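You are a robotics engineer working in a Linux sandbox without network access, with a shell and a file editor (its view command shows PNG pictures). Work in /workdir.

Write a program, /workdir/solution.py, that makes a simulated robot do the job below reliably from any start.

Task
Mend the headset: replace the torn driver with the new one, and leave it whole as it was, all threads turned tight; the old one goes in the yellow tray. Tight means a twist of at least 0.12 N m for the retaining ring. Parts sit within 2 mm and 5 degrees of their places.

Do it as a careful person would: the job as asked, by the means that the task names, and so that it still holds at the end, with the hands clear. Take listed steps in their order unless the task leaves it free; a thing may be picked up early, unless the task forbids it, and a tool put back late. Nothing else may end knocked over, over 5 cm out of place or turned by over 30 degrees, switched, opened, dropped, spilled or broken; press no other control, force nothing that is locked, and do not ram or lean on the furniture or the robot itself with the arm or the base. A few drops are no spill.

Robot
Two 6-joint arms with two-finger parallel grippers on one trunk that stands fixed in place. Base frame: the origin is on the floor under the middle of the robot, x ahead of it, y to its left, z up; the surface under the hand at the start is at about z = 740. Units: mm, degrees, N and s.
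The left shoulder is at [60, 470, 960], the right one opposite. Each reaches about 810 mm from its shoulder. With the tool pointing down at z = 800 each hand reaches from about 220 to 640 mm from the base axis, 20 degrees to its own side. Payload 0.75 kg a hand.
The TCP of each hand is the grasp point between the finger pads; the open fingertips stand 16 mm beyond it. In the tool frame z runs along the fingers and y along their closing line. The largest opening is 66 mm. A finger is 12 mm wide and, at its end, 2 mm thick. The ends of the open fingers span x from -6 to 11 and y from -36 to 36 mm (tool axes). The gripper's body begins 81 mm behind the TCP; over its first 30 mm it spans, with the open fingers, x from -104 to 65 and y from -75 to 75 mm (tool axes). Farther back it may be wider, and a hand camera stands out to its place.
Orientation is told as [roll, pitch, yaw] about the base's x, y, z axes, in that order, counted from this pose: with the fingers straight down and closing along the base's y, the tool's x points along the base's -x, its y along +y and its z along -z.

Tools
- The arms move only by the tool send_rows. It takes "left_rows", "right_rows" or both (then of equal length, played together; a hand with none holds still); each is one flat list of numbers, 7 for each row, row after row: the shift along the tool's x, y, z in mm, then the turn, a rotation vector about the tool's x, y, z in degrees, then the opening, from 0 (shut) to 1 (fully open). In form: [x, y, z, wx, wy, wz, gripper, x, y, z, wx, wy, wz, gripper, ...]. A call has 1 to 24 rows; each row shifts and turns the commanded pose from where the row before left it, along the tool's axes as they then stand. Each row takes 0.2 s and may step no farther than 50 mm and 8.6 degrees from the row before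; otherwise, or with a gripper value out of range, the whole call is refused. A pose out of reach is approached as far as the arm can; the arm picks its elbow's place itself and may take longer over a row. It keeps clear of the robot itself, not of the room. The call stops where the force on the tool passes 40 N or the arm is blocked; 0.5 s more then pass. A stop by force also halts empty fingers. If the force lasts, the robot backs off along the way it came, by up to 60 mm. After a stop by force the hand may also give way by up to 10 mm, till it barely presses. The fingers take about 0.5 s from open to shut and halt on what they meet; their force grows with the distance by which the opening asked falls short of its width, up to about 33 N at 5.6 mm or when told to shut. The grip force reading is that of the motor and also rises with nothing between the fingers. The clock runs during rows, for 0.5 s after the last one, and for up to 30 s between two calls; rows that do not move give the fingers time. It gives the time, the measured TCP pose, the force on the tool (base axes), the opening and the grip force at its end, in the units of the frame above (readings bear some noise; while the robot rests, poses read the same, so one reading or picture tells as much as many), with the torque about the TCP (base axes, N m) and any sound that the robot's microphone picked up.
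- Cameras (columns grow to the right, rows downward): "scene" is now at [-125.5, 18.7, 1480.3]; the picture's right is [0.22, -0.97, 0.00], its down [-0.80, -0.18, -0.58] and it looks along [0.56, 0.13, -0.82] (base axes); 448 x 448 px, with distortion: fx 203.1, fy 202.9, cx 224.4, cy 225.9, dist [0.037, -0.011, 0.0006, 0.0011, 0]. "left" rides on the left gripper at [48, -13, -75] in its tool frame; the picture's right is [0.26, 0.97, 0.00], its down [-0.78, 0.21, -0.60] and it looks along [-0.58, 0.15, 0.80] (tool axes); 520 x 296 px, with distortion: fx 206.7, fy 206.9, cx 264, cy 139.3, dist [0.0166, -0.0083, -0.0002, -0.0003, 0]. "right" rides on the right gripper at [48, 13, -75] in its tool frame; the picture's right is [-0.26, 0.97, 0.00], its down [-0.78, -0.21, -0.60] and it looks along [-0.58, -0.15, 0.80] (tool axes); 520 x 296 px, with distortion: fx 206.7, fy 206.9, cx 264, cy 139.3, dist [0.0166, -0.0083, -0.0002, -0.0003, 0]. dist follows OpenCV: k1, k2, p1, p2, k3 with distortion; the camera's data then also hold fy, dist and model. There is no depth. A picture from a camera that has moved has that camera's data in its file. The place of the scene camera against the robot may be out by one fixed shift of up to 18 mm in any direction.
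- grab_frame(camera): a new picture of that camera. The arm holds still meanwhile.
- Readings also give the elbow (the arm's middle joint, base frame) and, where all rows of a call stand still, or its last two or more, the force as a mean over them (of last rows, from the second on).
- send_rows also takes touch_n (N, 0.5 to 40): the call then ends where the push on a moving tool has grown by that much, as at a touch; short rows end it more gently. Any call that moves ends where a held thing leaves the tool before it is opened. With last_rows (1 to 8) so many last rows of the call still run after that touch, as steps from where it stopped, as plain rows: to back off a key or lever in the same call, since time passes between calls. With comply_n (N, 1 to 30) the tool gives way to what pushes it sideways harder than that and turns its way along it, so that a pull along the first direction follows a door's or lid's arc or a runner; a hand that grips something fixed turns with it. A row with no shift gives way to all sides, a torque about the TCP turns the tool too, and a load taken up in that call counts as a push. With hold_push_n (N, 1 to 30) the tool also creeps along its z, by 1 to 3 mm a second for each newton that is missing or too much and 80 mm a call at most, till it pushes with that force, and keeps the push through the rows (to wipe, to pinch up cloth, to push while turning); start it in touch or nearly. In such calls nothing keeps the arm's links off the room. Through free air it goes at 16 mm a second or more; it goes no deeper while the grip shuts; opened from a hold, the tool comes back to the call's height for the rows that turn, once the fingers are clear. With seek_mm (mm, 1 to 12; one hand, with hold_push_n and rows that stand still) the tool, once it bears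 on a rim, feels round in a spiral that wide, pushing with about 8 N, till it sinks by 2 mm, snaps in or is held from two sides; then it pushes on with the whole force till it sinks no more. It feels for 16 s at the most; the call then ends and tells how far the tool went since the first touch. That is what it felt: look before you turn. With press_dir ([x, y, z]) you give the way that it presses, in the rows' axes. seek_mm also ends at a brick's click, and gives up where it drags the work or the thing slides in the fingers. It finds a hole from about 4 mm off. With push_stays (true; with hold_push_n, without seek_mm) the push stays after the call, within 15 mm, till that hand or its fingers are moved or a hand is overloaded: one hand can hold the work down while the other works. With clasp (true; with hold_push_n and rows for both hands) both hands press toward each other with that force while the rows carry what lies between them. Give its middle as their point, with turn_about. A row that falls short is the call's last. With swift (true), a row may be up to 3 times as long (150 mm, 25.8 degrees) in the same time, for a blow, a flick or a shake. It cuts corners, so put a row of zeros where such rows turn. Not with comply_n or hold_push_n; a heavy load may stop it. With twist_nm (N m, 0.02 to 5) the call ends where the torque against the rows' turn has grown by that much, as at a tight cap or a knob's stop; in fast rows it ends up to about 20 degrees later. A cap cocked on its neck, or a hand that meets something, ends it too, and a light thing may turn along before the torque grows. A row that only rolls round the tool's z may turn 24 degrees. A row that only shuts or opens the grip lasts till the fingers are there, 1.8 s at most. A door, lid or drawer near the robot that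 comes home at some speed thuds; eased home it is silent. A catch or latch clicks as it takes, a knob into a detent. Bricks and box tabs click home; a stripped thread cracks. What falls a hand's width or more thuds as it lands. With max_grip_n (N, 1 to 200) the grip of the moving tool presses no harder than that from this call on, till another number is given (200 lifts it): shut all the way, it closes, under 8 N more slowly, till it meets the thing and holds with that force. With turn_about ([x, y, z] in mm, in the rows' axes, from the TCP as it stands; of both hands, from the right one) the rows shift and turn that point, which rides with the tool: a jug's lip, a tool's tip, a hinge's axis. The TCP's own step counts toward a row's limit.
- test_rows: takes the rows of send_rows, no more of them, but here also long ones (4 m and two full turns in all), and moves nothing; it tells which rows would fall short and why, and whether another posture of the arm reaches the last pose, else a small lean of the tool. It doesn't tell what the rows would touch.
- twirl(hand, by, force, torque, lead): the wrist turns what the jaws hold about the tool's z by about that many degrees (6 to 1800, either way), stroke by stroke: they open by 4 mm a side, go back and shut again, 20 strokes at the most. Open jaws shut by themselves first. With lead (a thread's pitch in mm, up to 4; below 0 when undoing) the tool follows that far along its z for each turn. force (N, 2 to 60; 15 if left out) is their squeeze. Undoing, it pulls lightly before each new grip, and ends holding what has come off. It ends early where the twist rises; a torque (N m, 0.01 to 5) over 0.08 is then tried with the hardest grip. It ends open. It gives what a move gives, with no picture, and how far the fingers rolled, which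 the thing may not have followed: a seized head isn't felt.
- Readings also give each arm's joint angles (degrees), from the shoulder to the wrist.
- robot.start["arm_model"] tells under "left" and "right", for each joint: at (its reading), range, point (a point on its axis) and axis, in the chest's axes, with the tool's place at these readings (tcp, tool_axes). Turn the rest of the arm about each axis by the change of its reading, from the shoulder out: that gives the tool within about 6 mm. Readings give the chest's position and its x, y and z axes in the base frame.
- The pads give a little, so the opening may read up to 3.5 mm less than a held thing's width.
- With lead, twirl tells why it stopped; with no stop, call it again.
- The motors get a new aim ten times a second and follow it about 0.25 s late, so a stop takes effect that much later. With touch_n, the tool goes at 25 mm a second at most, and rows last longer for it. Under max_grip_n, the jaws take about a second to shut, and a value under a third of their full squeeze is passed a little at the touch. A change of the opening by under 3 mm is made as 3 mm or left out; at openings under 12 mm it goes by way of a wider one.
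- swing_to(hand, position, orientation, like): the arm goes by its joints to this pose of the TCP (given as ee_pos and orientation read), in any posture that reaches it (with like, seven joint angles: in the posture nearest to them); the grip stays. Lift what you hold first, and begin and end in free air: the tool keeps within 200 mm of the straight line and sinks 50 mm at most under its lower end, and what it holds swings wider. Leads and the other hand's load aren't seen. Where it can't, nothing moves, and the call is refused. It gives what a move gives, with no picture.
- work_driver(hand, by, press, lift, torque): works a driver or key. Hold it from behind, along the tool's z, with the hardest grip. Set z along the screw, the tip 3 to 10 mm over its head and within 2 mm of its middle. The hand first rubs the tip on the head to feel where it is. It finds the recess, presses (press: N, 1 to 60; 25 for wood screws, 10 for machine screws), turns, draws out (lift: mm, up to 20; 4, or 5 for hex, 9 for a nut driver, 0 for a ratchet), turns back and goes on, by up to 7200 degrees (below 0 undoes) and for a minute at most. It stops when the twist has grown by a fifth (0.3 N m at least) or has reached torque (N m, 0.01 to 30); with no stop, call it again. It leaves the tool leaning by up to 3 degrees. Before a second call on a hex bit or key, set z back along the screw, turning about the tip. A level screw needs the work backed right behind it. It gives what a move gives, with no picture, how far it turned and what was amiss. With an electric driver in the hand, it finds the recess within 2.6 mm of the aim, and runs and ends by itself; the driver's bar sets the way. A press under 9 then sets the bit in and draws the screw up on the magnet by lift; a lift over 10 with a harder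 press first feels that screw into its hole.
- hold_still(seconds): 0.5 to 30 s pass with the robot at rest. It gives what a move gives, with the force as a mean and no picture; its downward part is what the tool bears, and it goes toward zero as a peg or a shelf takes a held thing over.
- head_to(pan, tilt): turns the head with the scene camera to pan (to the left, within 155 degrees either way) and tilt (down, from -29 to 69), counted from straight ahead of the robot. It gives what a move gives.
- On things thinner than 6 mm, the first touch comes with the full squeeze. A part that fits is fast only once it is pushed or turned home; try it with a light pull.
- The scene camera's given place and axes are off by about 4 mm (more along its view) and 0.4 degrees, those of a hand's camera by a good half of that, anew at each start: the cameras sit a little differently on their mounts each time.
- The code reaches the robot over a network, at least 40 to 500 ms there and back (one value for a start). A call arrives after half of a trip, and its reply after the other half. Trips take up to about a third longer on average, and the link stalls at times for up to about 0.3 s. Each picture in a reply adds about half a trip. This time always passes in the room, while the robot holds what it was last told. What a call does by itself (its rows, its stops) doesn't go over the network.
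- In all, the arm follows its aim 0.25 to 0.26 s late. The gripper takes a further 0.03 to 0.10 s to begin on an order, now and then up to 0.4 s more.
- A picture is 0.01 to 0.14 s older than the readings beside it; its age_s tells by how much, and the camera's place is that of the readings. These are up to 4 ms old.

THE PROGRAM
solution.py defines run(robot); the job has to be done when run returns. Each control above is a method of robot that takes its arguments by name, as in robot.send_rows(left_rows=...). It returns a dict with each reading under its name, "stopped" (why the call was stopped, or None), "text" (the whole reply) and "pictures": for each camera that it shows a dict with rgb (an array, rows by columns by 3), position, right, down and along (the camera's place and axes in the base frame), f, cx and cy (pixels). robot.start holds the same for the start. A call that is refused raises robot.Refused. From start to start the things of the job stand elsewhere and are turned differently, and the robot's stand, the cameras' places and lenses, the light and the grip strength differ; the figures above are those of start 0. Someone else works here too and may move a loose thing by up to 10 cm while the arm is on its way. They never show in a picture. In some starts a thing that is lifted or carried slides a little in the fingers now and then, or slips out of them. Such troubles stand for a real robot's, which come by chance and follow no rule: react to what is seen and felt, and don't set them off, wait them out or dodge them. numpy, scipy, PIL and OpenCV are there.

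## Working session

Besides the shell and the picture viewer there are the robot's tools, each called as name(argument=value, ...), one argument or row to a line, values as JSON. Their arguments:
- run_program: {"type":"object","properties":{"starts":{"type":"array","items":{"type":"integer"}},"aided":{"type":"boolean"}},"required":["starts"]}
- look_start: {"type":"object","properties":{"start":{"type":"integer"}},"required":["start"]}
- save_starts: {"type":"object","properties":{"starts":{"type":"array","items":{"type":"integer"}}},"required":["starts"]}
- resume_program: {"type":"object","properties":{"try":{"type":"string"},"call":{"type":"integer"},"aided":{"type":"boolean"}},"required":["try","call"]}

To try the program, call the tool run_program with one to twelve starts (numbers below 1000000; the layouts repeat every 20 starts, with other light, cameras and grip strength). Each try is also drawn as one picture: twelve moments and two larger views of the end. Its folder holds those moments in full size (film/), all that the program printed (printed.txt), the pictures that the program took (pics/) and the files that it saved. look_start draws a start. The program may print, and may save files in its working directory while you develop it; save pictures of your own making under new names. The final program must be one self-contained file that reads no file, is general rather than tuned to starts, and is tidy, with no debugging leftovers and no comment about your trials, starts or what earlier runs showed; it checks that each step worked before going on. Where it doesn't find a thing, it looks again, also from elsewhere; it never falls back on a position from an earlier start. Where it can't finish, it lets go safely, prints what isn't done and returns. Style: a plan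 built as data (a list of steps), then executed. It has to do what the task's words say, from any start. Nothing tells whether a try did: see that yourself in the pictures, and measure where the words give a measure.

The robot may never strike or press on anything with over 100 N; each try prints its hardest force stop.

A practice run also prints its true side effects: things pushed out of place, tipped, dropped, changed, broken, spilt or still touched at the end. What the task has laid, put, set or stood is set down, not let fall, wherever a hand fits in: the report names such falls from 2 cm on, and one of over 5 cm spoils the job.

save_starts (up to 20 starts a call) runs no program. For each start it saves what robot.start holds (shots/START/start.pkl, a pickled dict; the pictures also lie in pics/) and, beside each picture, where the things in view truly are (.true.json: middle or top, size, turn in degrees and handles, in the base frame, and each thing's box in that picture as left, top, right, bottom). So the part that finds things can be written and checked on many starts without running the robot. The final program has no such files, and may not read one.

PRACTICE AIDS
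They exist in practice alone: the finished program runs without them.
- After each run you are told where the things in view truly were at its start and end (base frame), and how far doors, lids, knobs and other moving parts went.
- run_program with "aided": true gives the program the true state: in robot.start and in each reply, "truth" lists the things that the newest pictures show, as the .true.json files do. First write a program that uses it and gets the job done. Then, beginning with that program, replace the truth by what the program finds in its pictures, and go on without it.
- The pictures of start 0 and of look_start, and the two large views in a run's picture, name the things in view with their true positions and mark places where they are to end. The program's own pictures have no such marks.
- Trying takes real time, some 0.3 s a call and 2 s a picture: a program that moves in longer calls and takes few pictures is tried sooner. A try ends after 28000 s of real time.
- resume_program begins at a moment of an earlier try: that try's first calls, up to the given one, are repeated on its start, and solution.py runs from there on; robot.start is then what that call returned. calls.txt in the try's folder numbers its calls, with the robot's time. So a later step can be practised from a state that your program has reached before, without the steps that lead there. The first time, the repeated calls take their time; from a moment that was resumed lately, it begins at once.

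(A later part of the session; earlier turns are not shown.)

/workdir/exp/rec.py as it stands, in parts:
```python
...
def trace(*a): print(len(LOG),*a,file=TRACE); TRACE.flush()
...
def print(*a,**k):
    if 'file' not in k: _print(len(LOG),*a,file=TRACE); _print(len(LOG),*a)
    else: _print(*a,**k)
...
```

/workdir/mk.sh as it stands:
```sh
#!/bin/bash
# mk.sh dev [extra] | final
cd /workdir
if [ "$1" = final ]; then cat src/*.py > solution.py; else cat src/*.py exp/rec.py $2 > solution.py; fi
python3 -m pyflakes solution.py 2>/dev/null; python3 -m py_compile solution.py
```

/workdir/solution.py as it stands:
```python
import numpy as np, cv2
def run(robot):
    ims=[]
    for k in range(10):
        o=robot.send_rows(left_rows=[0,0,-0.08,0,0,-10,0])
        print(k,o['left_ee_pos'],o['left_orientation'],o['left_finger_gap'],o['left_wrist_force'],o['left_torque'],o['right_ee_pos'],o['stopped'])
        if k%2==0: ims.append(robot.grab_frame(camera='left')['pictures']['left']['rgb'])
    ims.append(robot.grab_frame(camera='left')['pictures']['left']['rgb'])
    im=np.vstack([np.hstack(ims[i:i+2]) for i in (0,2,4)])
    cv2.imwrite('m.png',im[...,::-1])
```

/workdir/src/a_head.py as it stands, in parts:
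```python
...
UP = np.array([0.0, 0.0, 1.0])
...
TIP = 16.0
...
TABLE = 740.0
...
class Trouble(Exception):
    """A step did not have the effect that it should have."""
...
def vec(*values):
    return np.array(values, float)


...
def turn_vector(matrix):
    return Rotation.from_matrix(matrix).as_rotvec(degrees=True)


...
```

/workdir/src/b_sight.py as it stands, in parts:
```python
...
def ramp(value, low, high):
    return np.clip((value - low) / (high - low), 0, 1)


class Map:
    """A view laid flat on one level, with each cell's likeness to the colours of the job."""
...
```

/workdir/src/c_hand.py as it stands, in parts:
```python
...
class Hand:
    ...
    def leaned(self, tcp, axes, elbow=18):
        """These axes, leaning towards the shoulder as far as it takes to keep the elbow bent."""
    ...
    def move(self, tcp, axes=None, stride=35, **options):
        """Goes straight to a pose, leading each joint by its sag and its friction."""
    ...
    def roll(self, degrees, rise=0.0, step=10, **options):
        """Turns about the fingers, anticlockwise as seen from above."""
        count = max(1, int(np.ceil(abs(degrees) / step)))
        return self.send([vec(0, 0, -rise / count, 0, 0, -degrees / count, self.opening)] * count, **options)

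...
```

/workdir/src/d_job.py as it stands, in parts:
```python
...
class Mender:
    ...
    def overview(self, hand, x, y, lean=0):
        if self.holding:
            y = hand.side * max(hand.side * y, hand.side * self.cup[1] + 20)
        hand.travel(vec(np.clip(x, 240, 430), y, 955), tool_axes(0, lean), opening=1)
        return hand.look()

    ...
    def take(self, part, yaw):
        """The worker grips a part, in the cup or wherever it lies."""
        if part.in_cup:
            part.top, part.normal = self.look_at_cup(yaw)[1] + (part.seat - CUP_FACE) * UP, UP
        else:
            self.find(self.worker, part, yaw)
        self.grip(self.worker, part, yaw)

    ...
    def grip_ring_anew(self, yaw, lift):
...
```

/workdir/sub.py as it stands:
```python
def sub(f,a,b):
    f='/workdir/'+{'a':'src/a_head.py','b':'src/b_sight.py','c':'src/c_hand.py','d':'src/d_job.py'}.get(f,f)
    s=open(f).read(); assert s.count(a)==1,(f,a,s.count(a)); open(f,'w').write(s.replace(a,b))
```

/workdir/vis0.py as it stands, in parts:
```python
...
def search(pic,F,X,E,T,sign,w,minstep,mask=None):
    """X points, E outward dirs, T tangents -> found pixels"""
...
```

resume_program(
  try="018_start21",
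  call=110,
)

```text
start 21: the program ran to its end; ended at 158 s after 16 calls; force stops 0; side effects: hp pad right is still touched; hp ring left is still touched; picture: runs/019_start21/film.png
truly, at the start (base frame, mm): studio headset middle [506.0, -46.0, 753.0], turned -98.0 degrees; new driver middle [469.0, 218.0, 754.0], turned -112.0 degrees; good driver middle [431.0, -98.0, 767.0], turned -98.0 degrees; retaining ring middle [448.0, 25.0, 771.0], turned -98.0 degrees; ear pad middle [448.0, 25.0, 777.0], turned -98.0 degrees; retaining ring middle [431.0, -98.0, 771.0], turned -98.0 degrees; ear pad middle [431.0, -98.0, 777.0], turned -98.0 degrees; torn driver middle [448.0, 25.0, 767.0], turned -98.0 degrees; scrap top [523.0, -299.0, 744.0], turned -110.0 degrees; blue spares tray middle [469.0, 218.0, 745.0], turned -112.0 degrees; yellow tray middle [523.0, -299.0, 754.0], turned -110.0 degrees
truly, at the end (base frame, mm): studio headset middle [500.0, -32.0, 753.0], turned -92.0 degrees; new driver middle [469.0, 218.0, 754.0], turned -112.0 degrees; good driver middle [431.0, -91.0, 767.0], turned -92.0 degrees; retaining ring middle [435.0, 32.0, 773.0], turned -168.0 degrees; ear pad middle [334.0, 237.0, 753.0], turned -98.0 degrees; retaining ring middle [431.0, -92.0, 771.0], turned -92.0 degrees; ear pad middle [431.0, -92.0, 777.0], turned -92.0 degrees; torn driver middle [435.0, 32.0, 767.0], turned -66.0 degrees; scrap top [523.0, -299.0, 744.0], turned -110.0 degrees; blue spares tray middle [469.0, 218.0, 745.0], turned -112.0 degrees; yellow tray middle [523.0, -299.0, 754.0], turned -110.0 degrees; headset leaflet middle [764.0, -36.0, 873.0], turned -89.0 degrees
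0 [444.0, 25.2, 788.9] [-0.7, 1.8, 5.8] 50.5 [-9.6, 10.1, 3.3] [-0.03, -0.08, -0.65] [450.9, -73.3, 811.6] None
1 [445.2, 25.4, 788.8] [-0.4, 1.6, 15.1] 50.5 [2.6, -1.8, 4.2] [0.0, 0.1, -1.05] [451.0, -73.3, 811.6] None
2 [441.4, 22.8, 788.9] [0.1, 2.0, 25.5] 49.8 [-7.4, 5.8, 2.4] [0.12, -0.02, -0.56] [451.0, -73.2, 811.6] None
3 [438.3, 19.4, 788.9] [0.1, 2.2, 35.6] 47.5 [5.6, -9.1, 4.4] [0.01, -0.02, -0.52] [451.0, -73.2, 811.6] None
4 [436.6, 16.0, 788.9] [0.2, 2.1, 44.2] 45.2 [7.1, -11.6, 5.7] [0.1, 0.23, -1.06] [450.9, -72.9, 811.6] None
5 [434.2, 12.3, 788.8] [0.4, 2.5, 55.4] 40.7 [-10.8, 6.2, 0.3] [-0.26, -0.22, -0.28] [450.1, -72.1, 811.6] None
6 [433.0, 8.7, 789.0] [0.3, 2.7, 65.2] 35.0 [-6.4, 0.0, -0.6] [-0.22, -0.04, -0.16] [449.6, -71.4, 811.5] None
7 [430.2, 5.2, 789.9] [0.7, 2.8, 74.7] 21.7 [-2.9, -2.5, -0.1] [-0.25, -0.23, -0.23] [448.3, -69.4, 811.6] None
8 [428.2, 3.4, 790.7] [1.3, 3.1, 84.9] 0.0 [-2.3, 2.7, 0.9] [0.01, 0.11, -0.03] [446.8, -67.8, 811.9] stopped in row 1 (left hand): the held thing left the tool; the commanded pose is now the measured one
9 [429.0, 3.0, 791.1] [1.7, 2.9, 94.7] 0.0 [-0.6, 1.0, 0.4] [-0.11, -0.02, -0.07] [446.8, -67.8, 812.0] None
```

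```bash
cd /workdir && cp solution_dev_bak.py solution.py; ls runs/019_start21; python3 - <<'E'
import cv2
im=cv2.imread('runs/019_start21/m.png'); cv2.imwrite('v/a.png',im)
E
```

```text
calls.txt
film
film.png
m.png
pics
printed.txt
solution.py
```

View /workdir/v/a.png

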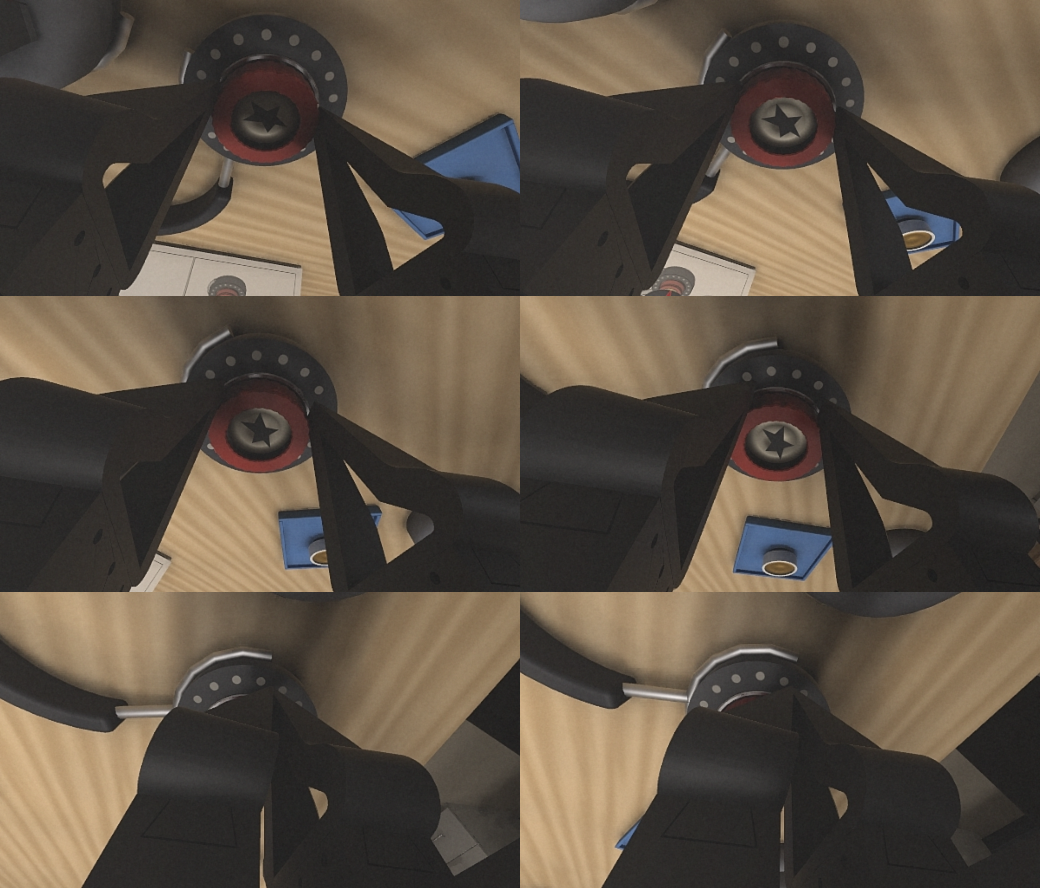

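```bash
cd /workdir && cat > uns.py <<'E'
import sys,re,glob
for f in sorted(sum([glob.glob(f'runs/{p}*/trace.txt') for p in sys.argv[1:]],[])):
    out=[]
    for l in open(f):
        if 'done: unscrew' in l: break
        m=re.search(r'roll (\d+) yaw (\S+) l p \[\s*(\S+)\s+(\S+)\s+(\S+)\s*\].*F \[\s*(\S+)\s+(\S+)\s+(\S+)\s*\] Tz (\S+)',l)
        if m: out.append('>%.1f(%.0f,%.2f)'%(float(m[5])-780,float(m[8]),float(m[9])))
        m=re.search(r'gap 0 l p \[\s*(\S+)\s+(\S+)\s+(\S+)\s*\].*gap 5',l)
        if m: out.append(' %.1f'%(float(m[3])-780))
        if 'trouble' in l: out.append(' TROUBLE')
    print(f.split('/')[1][2:],''.join(out))
E
python3 uns.py 015 016 017 018
```

```text
5_start0  6.3>7.2(3,-0.09) 6.5>7.0(2,-0.09) 8.1>8.2(1,-0.11) 8.5>8.8(1,-0.08)
5_start1  5.3>6.0(2,-0.15) 8.6>9.7(-0,-0.10) 6.4>6.8(0,-0.12) 11.3>13.2(-3,-0.09)
5_start2  5.7>6.5(4,-0.07) 6.9>7.7(1,-0.04) 7.5>7.5(1,-0.10) 9.3>10.8(-0,-0.02)
5_start3  6.2>7.1(3,-0.15) 6.3>7.0(2,-0.06) 10.0>10.3(0,-0.03) 7.8>8.0(2,-0.12)
5_start4  7.3>8.3(-2,-0.12) 8.2>9.2(4,-0.16) 7.8>7.9(3,-0.11) 8.4>8.4(1,-0.09)
5_start5  7.1>7.9(0,-0.07) 8.5>9.2(0,-0.12) 8.7>8.6(-0,-0.10) 7.8>8.4(0,-0.07)
6_start26  TROUBLE TROUBLE TROUBLE TROUBLE TROUBLE
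6_start27  TROUBLE 5.6>6.6(-2,-0.06) 7.7>8.8(-1,-0.09) 9.2>9.7(-0,-0.06) 6.5>6.7(4,-0.09)
6_start28  5.7>6.6(1,-0.09) 7.7>8.6(0,-0.11) 8.6>8.5(4,-0.18) 9.2>10.1(1,-0.11)
6_start30  6.4>7.4(5,-0.09) 7.1>7.9(2,-0.05) 9.7>10.6(1,-0.03) 8.3>8.6(2,-0.06)
6_start31  5.7>6.9(5,-0.07) 7.6>9.5(-0,-0.10) 7.7>7.9(2,-0.03) 9.6>10.3(-0,-0.09)
6_start32  TROUBLE TROUBLE TROUBLE TROUBLE TROUBLE
6_start33  6.6>7.6(4,-0.16) 8.4>9.0(2,-0.06) 8.6>8.6(1,-0.13) 9.2>9.5(1,-0.04)
6_start35  8.3>9.2(-1,-0.10) 7.1>8.0(2,-0.04) 9.0>10.4(-0,-0.08) 8.3>8.4(1,-0.05)
6_start36  6.5>7.3(0,-0.11) 8.1>10.1(-0,-0.06) 8.3>8.4(2,-0.15) 9.9>9.9(0,-0.07)
6_start37  5.0>5.8(4,-0.11) 7.6>8.6(0,-0.06) 9.2>9.5(-0,-0.08) 7.8>7.9(3,-0.07)
6_start38  6.7>7.4(2,-0.14) 7.1>8.5(0,-0.14) 8.5>9.6(-1,-0.11) 8.2>8.1(4,-0.15)
6_start39  6.9>7.7(6,-0.12) 7.1>8.1(1,-0.09) 8.6>8.5(4,-0.09) 8.2>11.1(-3,-0.08)
7_start26  5.1>5.8(5,-0.18) 8.0>8.9(0,-0.10) 10.0>10.3(-1,-0.14) 8.2>8.1(3,-0.15)
7_start32  7.7>8.4(-3,-0.19) 7.4>8.1(2,-0.11) 7.3>7.4(1,-0.16) 8.2>8.2(4,-0.15)
7_start41  7.6>8.4(0,-0.15) 7.7>8.7(1,-0.06) 9.3>13.1(-2,-0.07) 10.8>11.2(-3,-0.09)
7_start43  5.5>6.2(1,-0.14) 6.7>7.2(4,-0.06) 9.0>9.9(-0,-0.08) 7.7>8.9(1,-0.12)
7_start45  5.5>6.2(5,-0.17) 8.2>9.5(-1,-0.10) 8.2>8.3(4,-0.08) 8.7>9.2(0,-0.02)
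7_start47  6.0>6.8(5,-0.13) 8.1>8.7(-0,-0.09) 10.2>10.2(-0,-0.10) 10.8>10.5(0,-0.04)
7_start49  5.4>6.3(6,-0.12) 8.0>8.8(0,-0.03) 8.0>8.3(1,-0.13) 8.5>8.4(5,-0.14)
7_start54  5.5>6.4(4,-0.07) 8.1>8.9(-0,-0.10) 8.1>8.1(-0,-0.01) 8.0>8.3(2,-0.05)
8_start21  6.7>7.7(-0,-0.14) 9.0>10.2(0,-0.10) 10.4>15.0(-2,-0.13) 6.8 TROUBLE 7.6>7.5(2,-0.12) 6.7>7.8(0,-0.10) 7.2>7.8(-0,-0.10) 7.7>7.9(1,-0.11)
8_start22  6.7>7.4(4,-0.15) 8.1>8.8(1,-0.13) 8.3>8.5(0,-0.08) 8.8>9.9(-1,-0.12)
8_start23  6.6>7.3(3,-0.16) 7.0>7.4(0,-0.13) 8.8>9.8(0,-0.06) 8.5>8.2(1,-0.10)
8_start24  5.6>6.8(4,-0.10) 6.7>7.6(3,-0.10) 8.9>9.0(2,-0.06) 7.9>8.7(2,-0.07)
8_start25  5.9>6.7(7,-0.04) 7.3>8.0(3,-0.09) 7.9>8.5(-1,-0.03) 7.7>7.8(1,-0.09)
8_start26  6.1>6.8(6,-0.20) 6.5>7.1(3,-0.15) 7.7>9.6(-4,-0.07) 7.5>7.5(3,-0.15)
8_start29  6.4>7.6(5,-0.16) 7.5>8.4(-0,-0.10) 8.9>10.0(-0,-0.05) 8.0>8.0(4,-0.15)
8_start34  5.6>6.5(2,-0.08) 7.0>7.2(5,-0.11) 8.5>8.6(3,-0.10) 8.7>8.1(3,-0.05)
8_start40  5.7>6.7(3,-0.08) 6.2>6.6(1,-0.08) 8.4>8.2(6,-0.15) 7.6>7.7(1,-0.05)
8_start41  6.5>7.1(7,-0.15) 9.5>14.5(-0,-0.06) TROUBLE 7.4>13.5(-3,-0.12) 9.7 TROUBLE 7.6>7.8(4,-0.07) 6.8>6.6(5,-0.15) 9.0>10.3(-1,-0.08) 7.8>7.8(2,-0.08)
8_start47  6.7>7.4(1,-0.10) 7.8>8.9(0,-0.03) 7.6>7.8(4,-0.07) 8.9>9.5(0,-0.07)
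8_start49  5.9>6.8(5,-0.11) 7.4>8.1(2,-0.07) 8.3>8.3(-0,-0.12) 8.5>8.6(1,-0.06)
```

```bash
cd /workdir && cat > spots.py <<'E'
import sys,re,glob,numpy as np
for f in sorted(sum([glob.glob(f'runs/{p}*/trace.txt') for p in sys.argv[1:]],[])):
    on=False;looks=[]
    for l in open(f):
        if 'done: unscrew' in l: on=True
        if on and ' look ' in l: looks.append(l.split()[0])
        m=re.search(r'spot \[\s*(\S+)\s+(\S+)\s+\S+\s*\] cup \[\s*(\S+)\s+(\S+)',l)
        if m and on:
            x,y,cx,cy=map(float,m.groups()); print(f.split('/')[1],looks,(x,y),'cup',(round(cx),round(cy)),'reach',round(np.hypot(x-60,y-470)),round(np.hypot(x-60,y+470))); break
E
python3 spots.py 015 016 017 018
```

```text
015_start0 ['89'] (305.0, -55.0) cup (396, 148) reach 579 482
015_start1 ['104'] (320.0, 0.0) cup (450, 32) reach 537 537
015_start2 ['97'] (255.0, 35.0) cup (328, 93) reach 477 541
015_start3 ['88'] (275.0, 20.0) cup (363, 113) reach 499 535
015_start4 ['98'] (260.0, -10.0) cup (345, 42) reach 520 502
015_start5 ['88'] (265.0, 35.0) cup (326, 124) reach 481 545
016_start27 ['104'] (310.0, -55.0) cup (456, 135) reach 581 484
016_start28 ['86'] (275.0, 10.0) cup (353, 159) reach 508 526
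016_start30 ['93'] (260.0, 30.0) cup (360, 101) reach 483 539
016_start31 ['103'] (310.0, -80.0) cup (313, 165) reach 604 463
016_start33 ['97'] (310.0, -70.0) cup (354, 137) reach 595 472
016_start35 ['107'] (310.0, -60.0) cup (354, 187) reach 586 480
016_start36 ['96'] (275.0, 25.0) cup (343, 151) reach 494 540
016_start37 ['92'] (315.0, -90.0) cup (368, 116) reach 615 458
016_start38 ['105'] (310.0, -45.0) cup (350, 201) reach 572 493
016_start39 ['102'] (255.0, 75.0) cup (351, 131) reach 441 579
017_start26 ['112'] (315.0, -5.0) cup (397, 223) reach 539 530
017_start32 ['123'] (305.0, -30.0) cup (396, 147) reach 557 504
017_start41 ['119'] (320.0, 0.0) cup (450, 31) reach 537 537
017_start43 ['110'] (275.0, 20.0) cup (363, 112) reach 499 535
017_start45 ['117'] (265.0, 35.0) cup (327, 122) reach 481 545
017_start47 ['119'] (310.0, -65.0) cup (455, 135) reach 591 476
017_start49 ['119'] (240.0, 80.0) cup (314, 115) reach 430 579
017_start54 ['126'] (315.0, 0.0) cup (373, 266) reach 535 535
018_start21 ['192'] (320.0, 0.0) cup (429, 37) reach 537 537
018_start22 ['124'] (255.0, 35.0) cup (327, 95) reach 477 541
018_start23 ['122'] (275.0, 15.0) cup (363, 113) reach 503 531
018_start24 ['115'] (255.0, -5.0) cup (345, 43) reach 513 504
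018_start25 ['120'] (265.0, 30.0) cup (327, 122) reach 485 540
018_start26 ['122'] (320.0, 0.0) cup (397, 223) reach 537 537
018_start29 ['111'] (400.0, 55.0) cup (314, 114) reach 536 625
018_start34 ['116'] (315.0, -5.0) cup (373, 266) reach 539 530
018_start40 ['121'] (300.0, -50.0) cup (395, 148) reach 573 484
018_start41 ['222'] (320.0, 0.0) cup (433, 38) reach 537 537
018_start47 ['124'] (315.0, 85.0) cup (455, 135) reach 462 611
018_start49 ['120'] (405.0, 55.0) cup (314, 116) reach 540 628
```

```bash
cd /workdir && grep -n "roll 100" runs/018_start22/trace.txt | cut -c1-60; grep -n "roll 100" runs/018_start26/trace.txt | cut -c1-60;  cat > solution.py <<'E'
import numpy as np, cv2
def run(robot):
    o=robot.start
    print(o['left_ee_pos'],o['left_wrist_force'],o['right_ee_pos'],o['right_wrist_force'])
    for k in range(9):
        o=robot.send_rows(left_rows=[0,0,-2,0,0,0,0]*2)
        print(k,o['left_ee_pos'],o['left_orientation'],o['left_finger_gap'],o['left_wrist_force'],o['right_ee_pos'],o['right_wrist_force'],o['stopped'],o.get('heard'))
E
```

```text
90:85   roll 100 yaw 99.3 l p [327.1  95.2 787.4] tilt 0.4 l
93:91   roll 100 yaw 99.4 l p [326.5  95.4 788.8] tilt 0.2 l
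96:101   roll 100 yaw 98.9 l p [326.9  95.5 788.5] tilt 0.3 
99:106   roll 100 yaw 98.9 l p [326.8  96.  789.9] tilt 0.2 
90:76   roll 100 yaw 99.6 l p [397.3 222.1 786.8] tilt 0.2 l
93:88   roll 100 yaw 99.9 l p [396.9 222.7 787.1] tilt 0.1 l
96:95   roll 100 yaw 100.3 l p [396.  224.  789.6] tilt 0.2 
99:104   roll 100 yaw 99.4 l p [396.6 222.8 787.5] tilt 0.5 
```

resume_program(
  try="018_start22",
  call=85,
)

```text
start 22: the program ran to its end; ended at 160 s after 9 calls; force stops 0; side effects: hp ring left is still touched; hp pad right is still touched; picture: runs/020_start22/film.png
truly, at the start (base frame, mm): studio headset middle [395.0, 36.0, 753.0], turned -90.0 degrees; new driver middle [352.0, 286.0, 754.0], turned 146.0 degrees; good driver middle [328.0, -26.0, 767.0], turned -90.0 degrees; retaining ring middle [328.0, 98.0, 771.0], turned -90.0 degrees; ear pad middle [328.0, 98.0, 777.0], turned -90.0 degrees; retaining ring middle [328.0, -26.0, 771.0], turned -90.0 degrees; ear pad middle [328.0, -26.0, 777.0], turned -90.0 degrees; torn driver middle [328.0, 98.0, 767.0], turned -90.0 degrees; scrap top [351.0, -171.0, 744.0], turned -80.0 degrees; yellow tray middle [351.0, -171.0, 754.0], turned -80.0 degrees; blue spares tray middle [326.0, 324.0, 745.0], turned -78.0 degrees; headset leaflet middle [674.0, 117.0, 873.0], turned -100.0 degrees
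truly, at the end (base frame, mm): studio headset middle [389.0, 46.0, 756.0], turned -86.0 degrees; new driver middle [352.0, 286.0, 754.0], turned 146.0 degrees; good driver middle [326.0, -20.0, 768.0], turned -86.0 degrees; retaining ring middle [319.0, 103.0, 777.0], turned 9.0 degrees; ear pad middle [471.0, 245.0, 753.0], turned -90.0 degrees; retaining ring middle [326.0, -21.0, 772.0], turned -86.0 degrees; ear pad middle [326.0, -21.0, 778.0], turned -87.0 degrees; torn driver middle [319.0, 103.0, 772.0], turned -86.0 degrees; scrap top [351.0, -171.0, 744.0], turned -80.0 degrees; yellow tray middle [351.0, -171.0, 754.0], turned -80.0 degrees; blue spares tray middle [326.0, 324.0, 745.0], turned -78.0 degrees; headset leaflet middle [674.0, 117.0, 873.0], turned -100.0 degrees
[331.6, 101.3, 785.8] [-0.6, 4.4, 4.3] [335.3, 3.2, 807.1] [-0.9, -1.5, 27.0]
0 [331.5, 101.3, 785.8] [-1.2, -2.5, 97.4] 51.0 [3.0, -1.2, -2.4] [335.2, 3.3, 807.1] [-1.1, -1.6, 26.1] None None
1 [331.4, 101.3, 785.9] [-1.2, -2.5, 97.4] 51.0 [2.7, -2.4, -7.6] [335.2, 3.3, 807.2] [-1.2, -1.4, 26.9] None None
2 [330.3, 101.8, 785.7] [-1.0, -2.7, 97.4] 51.0 [0.9, -0.9, -13.2] [334.5, 3.6, 807.2] [-1.6, -0.4, 25.9] None None
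3 [328.2, 102.3, 786.0] [-0.8, -3.2, 97.3] 51.0 [2.3, -4.2, -15.6] [333.6, 4.3, 807.2] [-0.8, -0.6, 25.7] None None
4 [326.5, 102.8, 786.0] [-0.6, -3.5, 97.2] 51.0 [3.0, -5.3, -18.1] [332.9, 4.8, 807.3] [-1.6, -0.5, 27.5] None None
5 [324.8, 103.1, 786.6] [-0.3, -3.9, 97.1] 51.0 [3.9, -5.8, -20.2] [332.4, 5.3, 807.4] [-0.8, 0.9, 26.6] None None
6 [323.7, 103.9, 787.3] [-0.1, -4.2, 97.2] 51.0 [3.9, -7.7, -23.3] [331.9, 5.8, 807.7] [-1.2, 1.3, 27.8] None None
7 [322.5, 104.4, 788.9] [0.1, -4.6, 97.1] 51.0 [4.3, -7.6, -23.3] [331.1, 6.4, 808.4] [-1.4, 1.1, 27.5] None None
8 [322.2, 104.9, 791.1] [0.2, -4.8, 97.1] 51.0 [6.5, -8.9, -25.9] [331.2, 6.7, 809.0] [-3.0, 0.6, 29.5] None None
```

resume_program(
  try="018_start26",
  call=88,
)

```text
start 26: the program ran to its end; ended at 174 s after 9 calls; force stops 0; side effects: hp ring left is still touched; hp pad right is still touched; picture: runs/021_start26/film.png
truly, at the start (base frame, mm): studio headset middle [456.0, 142.0, 753.0], turned -99.0 degrees; new driver middle [474.0, 327.0, 754.0], turned -148.0 degrees; good driver middle [380.0, 92.0, 767.0], turned -99.0 degrees; retaining ring middle [399.0, 214.0, 771.0], turned -99.0 degrees; ear pad middle [399.0, 214.0, 777.0], turned -99.0 degrees; retaining ring middle [380.0, 92.0, 771.0], turned -99.0 degrees; ear pad middle [380.0, 92.0, 777.0], turned -99.0 degrees; torn driver middle [399.0, 214.0, 767.0], turned -99.0 degrees; scrap top [489.0, -134.0, 744.0], turned -81.0 degrees; yellow tray middle [489.0, -134.0, 754.0], turned -81.0 degrees; blue spares tray middle [501.0, 366.0, 745.0], turned -81.0 degrees
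truly, at the end (base frame, mm): studio headset middle [455.0, 143.0, 753.0], turned -99.0 degrees; new driver middle [474.0, 327.0, 754.0], turned -148.0 degrees; good driver middle [380.0, 92.0, 767.0], turned -99.0 degrees; retaining ring middle [393.0, 221.0, 797.0], turned 100.0 degrees; ear pad middle [356.0, 414.0, 753.0], turned -99.0 degrees; retaining ring middle [380.0, 92.0, 771.0], turned -99.0 degrees; ear pad middle [380.0, 92.0, 777.0], turned -99.0 degrees; torn driver middle [398.0, 215.0, 767.0], turned -101.0 degrees; scrap top [489.0, -134.0, 744.0], turned -81.0 degrees; blue spares tray middle [501.0, 366.0, 745.0], turned -81.0 degrees; yellow tray middle [489.0, -134.0, 754.0], turned -81.0 degrees; headset leaflet middle [786.0, 125.0, 873.0], turned -103.0 degrees
[398.2, 212.2, 787.8] [-1.4, 0.3, 3.7] [397.5, 115.2, 806.6] [0.5, 1.6, 23.1]
0 [398.1, 212.2, 787.9] [0.4, 3.0, 101.8] 51.1 [3.4, -4.2, -1.2] [397.5, 115.2, 806.6] [-0.5, 1.8, 23.7] None None
1 [397.8, 212.2, 788.1] [0.5, 3.0, 101.9] 51.1 [3.7, -4.4, -5.4] [397.4, 115.3, 806.6] [0.4, 1.7, 23.6] None None
2 [396.8, 212.8, 791.7] [0.8, 2.7, 101.9] 51.1 [3.7, -3.3, -3.9] [397.3, 115.3, 806.6] [0.9, 1.9, 24.0] None None
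3 [396.2, 213.3, 795.2] [0.9, 2.6, 101.9] 51.1 [3.5, -3.4, -4.8] [397.3, 115.3, 806.6] [1.0, 1.3, 23.5] None None
4 [395.3, 213.8, 799.0] [1.1, 2.4, 101.9] 51.1 [3.0, -3.1, -3.9] [397.3, 115.3, 806.6] [0.9, 1.7, 23.3] None None
5 [394.5, 214.7, 801.5] [1.2, 2.3, 101.9] 51.1 [2.9, -2.7, -4.0] [397.3, 115.3, 806.6] [1.5, 1.7, 23.8] None None
6 [393.5, 215.8, 805.1] [1.5, 2.0, 101.9] 51.1 [1.6, -1.9, -5.5] [397.3, 115.3, 806.6] [0.8, 1.4, 23.9] None None
7 [393.2, 216.5, 808.7] [1.5, 1.9, 102.0] 51.1 [2.0, -1.9, -4.8] [397.3, 115.2, 806.6] [0.9, 1.8, 23.7] None None
8 [392.2, 217.1, 811.9] [1.7, 1.7, 101.9] 51.1 [-0.8, -0.4, -4.5] [397.3, 115.2, 806.6] [1.1, 0.8, 22.9] None None
```

```bash
cd /workdir && cat > ed19.py <<'E'
from sub import sub
sub('b','"gold": ramp(green - blue, 0.36, 0.55)','"gold": ramp(green - blue, 0.32, 0.46)')
sub('b','''    def room(self):
        """How far each cell is from anything that is not bare table."""
        bare = ndimage.median_filter(self.colours["wood"], 3) > 0.5
        return ndimage.distance_transform_edt(bare) * self.CELL
''','''    def bare(self):
        """The cells that show bare table."""
        return ndimage.median_filter(self.colours["wood"], 3) > 0.5
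''')
sub('c','def leaned(self, tcp, axes, elbow=18):','def leaned(self, tcp, axes, elbow=26):')
sub('c','''        """Creeps up to a pose, waking as few joints as will do. Returns the miss sideways."""
        weight = within / vec(within, within, height, 0.5, 0.5, 1.5)
        for _ in range(tries):
            error = np.r_[tcp - self.tcp, turn_vector(axes @ self.axes.T)]
            if (np.hypot(*error[:2]) < within and abs(error[2]) < height
                    and np.hypot(*error[3:5]) < max(0.6, within) and abs(error[5]) < 2):
                break
''','''        """Creeps up to a pose, waking as few joints as will do. Returns the miss sideways.

        The fewer tries are left, the wider the miss that it is content with.
        """
        weight = within / vec(within, within, height, 0.5, 0.5, 1.5)
        for slack in 1 + 1.2 * np.linspace(0, 1, tries) ** 2:
            error = np.r_[tcp - self.tcp, turn_vector(axes @ self.axes.T)]
            misses = vec(np.hypot(*error[:2]), error[2], np.hypot(*error[3:5]), error[5])
            if (abs(misses) < slack * vec(within, height, max(0.6, within), 2)).all():
                break
''')
sub('c','np.where(sign == 0, lag, lead)], 20, pause=2)','np.where(sign == 0, lag, lead)], 20, pause=3)')
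sub('d','''        worker = self.worker
        for x, aside in ((250, -40), (340, 20)) if for_helper else ((270, 170), (270, 300)):
            table = Map(self.overview(worker, x, self.cup[1] + aside * worker.side), TABLE)
            room = table.room()
''','''        worker, bare, spot = self.worker, False, None
        beside = worker.side * self.cup[1]
        stands = [(270, beside + 170), (270, beside + 300)]
        for x, y in [(250, 40), (250, -40), (300, beside)] if for_helper else stands:
            table = Map(self.overview(worker, x, y * worker.side), TABLE)
            bare = bare | table.bare()
            room = ndimage.distance_transform_edt(bare) * table.CELL
''')
sub('d','''            if usable.any():
                return points[usable][cost[usable].argmin()]
        raise Trouble(f"there is no room to put down the {part.name}")
''','''            if usable.any():
                spot = points[usable][cost[usable].argmin()]
                if not for_helper or cost[usable].min() < 520:
                    break
        if spot is None:
            raise Trouble(f"there is no room to put down the {part.name}")
        return spot
''')
sub('d','''        """Unscrews the ring until it lifts off, and keeps hold of it."""
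        ring, worker = self.ring, self.worker
        yaw = min(0, self.STROKE * worker.side)
        self.take(ring, yaw)
        for stroke in range(16 if ring.in_cup else 0):
            if stroke:
                self.grip_ring_anew(yaw, min(stroke, 2))
            worker.roll(self.STROKE, 0.8)
            if stroke % 2 and stroke > 2:
                heights = vec(worker.tcp[2], self.helper.tcp[2])
                ring.in_tool = vec(0, 0, TIP - ring.depth), worker.axes.T
                worker.move(worker.tcp + 7 * UP, stride=2)
                rise = vec(worker.tcp[2], self.helper.tcp[2]) - heights
                if rise[0] > 4.5 and rise[1] < 1:
                    ring.in_cup = False
                    break
        if ring.in_cup:
            raise Trouble("the retaining ring does not come off")
''','''        """Undoes the ring by two strokes and tries it with a light pull. Keeps hold of it."""
        ring, worker = self.ring, self.worker
        yaw = 45 * worker.side - self.STROKE / 2
        self.take(ring, yaw)
        if not ring.in_cup:
            return
        worker.roll(self.STROKE, 0.8, twist_nm=0.5)
        self.grip_ring_anew(yaw, 1)
        heights = vec(worker.tcp[2], self.helper.tcp[2])
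        worker.roll(self.STROKE, 0.8, twist_nm=0.5)
        ring.in_tool = vec(0, 0, TIP - ring.depth), worker.axes.T
        worker.move(worker.tcp + 7 * UP, stride=2)
        rise = vec(worker.tcp[2], self.helper.tcp[2]) - heights
        if rise[0] < 5 or rise[1] > 1:
            raise Trouble("the retaining ring does not come off")
        ring.in_cup = False
''')
sub('d','STROKE = 100','STROKE = 110')
sub('d','yaw = max(0, self.STROKE * self.worker.side)','yaw = 45 * self.worker.side + self.STROKE / 2')
E
python3 ed19.py && grep -n "room()" -r src *.py | head; ./mk.sh dev; grep -n "twist_nm\|stopped" runs/01[5-8]*/trace.txt | grep -v "left the tool" | cut -c1-250 | head
```

```text
ed19.py:34:            room = table.room()
solution_dev_bak.py:1047:            room = table.room()
```

```bash
cd /workdir && sed -i 's/if rise\[0\] < 5 or rise\[1\] > 1:/if rise[0] < 4 or rise[1] > 1:/' src/d_job.py && cat > solution.py <<'E'
import numpy as np, cv2
def run(robot):
    o=robot.start
    print(o['left_ee_pos'],o['left_wrist_force'],o['right_ee_pos'],o['right_wrist_force'])
    o=robot.send_rows(left_rows=[0,0,-0.08,0,0,-10,0]*11,twist_nm=0.5)
    print(o['left_ee_pos'],o['left_orientation'],o['left_finger_gap'],o['left_wrist_force'],o['right_ee_pos'],o['right_wrist_force'],o['stopped'],o.get('heard'))
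    for k in range(5):
        o=robot.send_rows(left_rows=[0,0,-2,0,0,0,0]*2)
        print(k,o['left_ee_pos'],o['left_orientation'],o['left_finger_gap'],o['left_wrist_force'],o['right_ee_pos'],o['right_wrist_force'],o['stopped'],o.get('heard'))
E
```

```text
(no output)
```

resume_program(
  try="018_start21",
  call=110,
)

```text
start 21: the program ran to its end; ended at 153 s after 6 calls; force stops 0; side effects: hp ring left is still touched; hp pad right is still touched; picture: runs/022_start21/film.png
truly, at the start (base frame, mm): studio headset middle [506.0, -46.0, 753.0], turned -98.0 degrees; new driver middle [469.0, 218.0, 754.0], turned -112.0 degrees; good driver middle [431.0, -98.0, 767.0], turned -98.0 degrees; retaining ring middle [448.0, 25.0, 771.0], turned -98.0 degrees; ear pad middle [448.0, 25.0, 777.0], turned -98.0 degrees; retaining ring middle [431.0, -98.0, 771.0], turned -98.0 degrees; ear pad middle [431.0, -98.0, 777.0], turned -98.0 degrees; torn driver middle [448.0, 25.0, 767.0], turned -98.0 degrees; scrap top [523.0, -299.0, 744.0], turned -110.0 degrees; blue spares tray middle [469.0, 218.0, 745.0], turned -112.0 degrees; yellow tray middle [523.0, -299.0, 754.0], turned -110.0 degrees
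truly, at the end (base frame, mm): studio headset middle [505.0, -40.0, 755.0], turned -97.0 degrees; new driver middle [469.0, 218.0, 754.0], turned -112.0 degrees; good driver middle [431.0, -94.0, 768.0], turned -97.0 degrees; retaining ring middle [446.0, 29.0, 777.0], turned -165.0 degrees; ear pad middle [334.0, 237.0, 753.0], turned -98.0 degrees; retaining ring middle [431.0, -94.0, 772.0], turned -97.0 degrees; ear pad middle [431.0, -94.0, 778.0], turned -97.0 degrees; torn driver middle [445.0, 29.0, 771.0], turned -70.0 degrees; scrap top [523.0, -299.0, 744.0], turned -110.0 degrees; blue spares tray middle [469.0, 218.0, 745.0], turned -112.0 degrees; yellow tray middle [523.0, -299.0, 754.0], turned -110.0 degrees; headset leaflet middle [764.0, -36.0, 873.0], turned -89.0 degrees
[445.8, 25.7, 789.0] [-4.4, 3.9, 2.5] [450.9, -73.3, 811.6] [0.0, 0.6, 25.0]
[442.9, 24.7, 788.9] [-0.4, 2.0, 13.1] 50.2 [-3.0, 3.6, 1.8] [451.1, -73.3, 811.9] [-1.8, -1.8, 2.9] stopped in row 4 (left hand): the torque grew by the amount asked; the commanded pose is now the measured one None
0 [443.1, 24.7, 789.0] [-0.4, 1.9, 12.9] 50.2 [2.7, -3.5, -1.8] [451.1, -73.3, 812.0] [-2.1, -0.4, 1.0] None None
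1 [443.1, 24.8, 789.1] [-0.4, 1.9, 12.9] 50.2 [11.0, -14.2, -4.2] [451.1, -73.2, 812.1] [-2.6, -0.8, 0.7] None None
2 [441.9, 26.1, 790.7] [0.2, 2.2, 12.9] 50.2 [-0.4, -0.2, -5.5] [450.7, -72.2, 812.5] [-1.4, 0.0, 1.0] None None
3 [441.2, 26.7, 791.3] [0.4, 2.3, 12.8] 50.2 [-2.4, 2.7, -6.8] [450.4, -71.7, 812.7] [-1.7, 0.7, 2.0] None None
4 [440.3, 28.0, 793.1] [0.9, 2.6, 12.8] 50.2 [2.5, -3.9, -7.4] [449.8, -70.9, 813.8] [-2.5, -0.2, 1.9] None None
```

```bash
cd /workdir && cat > ed20.py <<'E'
from sub import sub
sub('d','''        worker.roll(self.STROKE, 0.8, twist_nm=0.5)
        self.grip_ring_anew(yaw, 1)
        heights = vec(worker.tcp[2], self.helper.tcp[2])
        worker.roll(self.STROKE, 0.8, twist_nm=0.5)
''','''        for stroke in range(2):
            if stroke:
                self.grip_ring_anew(yaw, 1)
            heights = vec(worker.tcp[2], self.helper.tcp[2])
            if worker.roll(self.STROKE, 0.8, twist_nm=0.5)["stopped"]:
                raise Trouble("the retaining ring binds")
''')
E
python3 ed20.py; ./mk.sh dev
```

```text
(no output)
```

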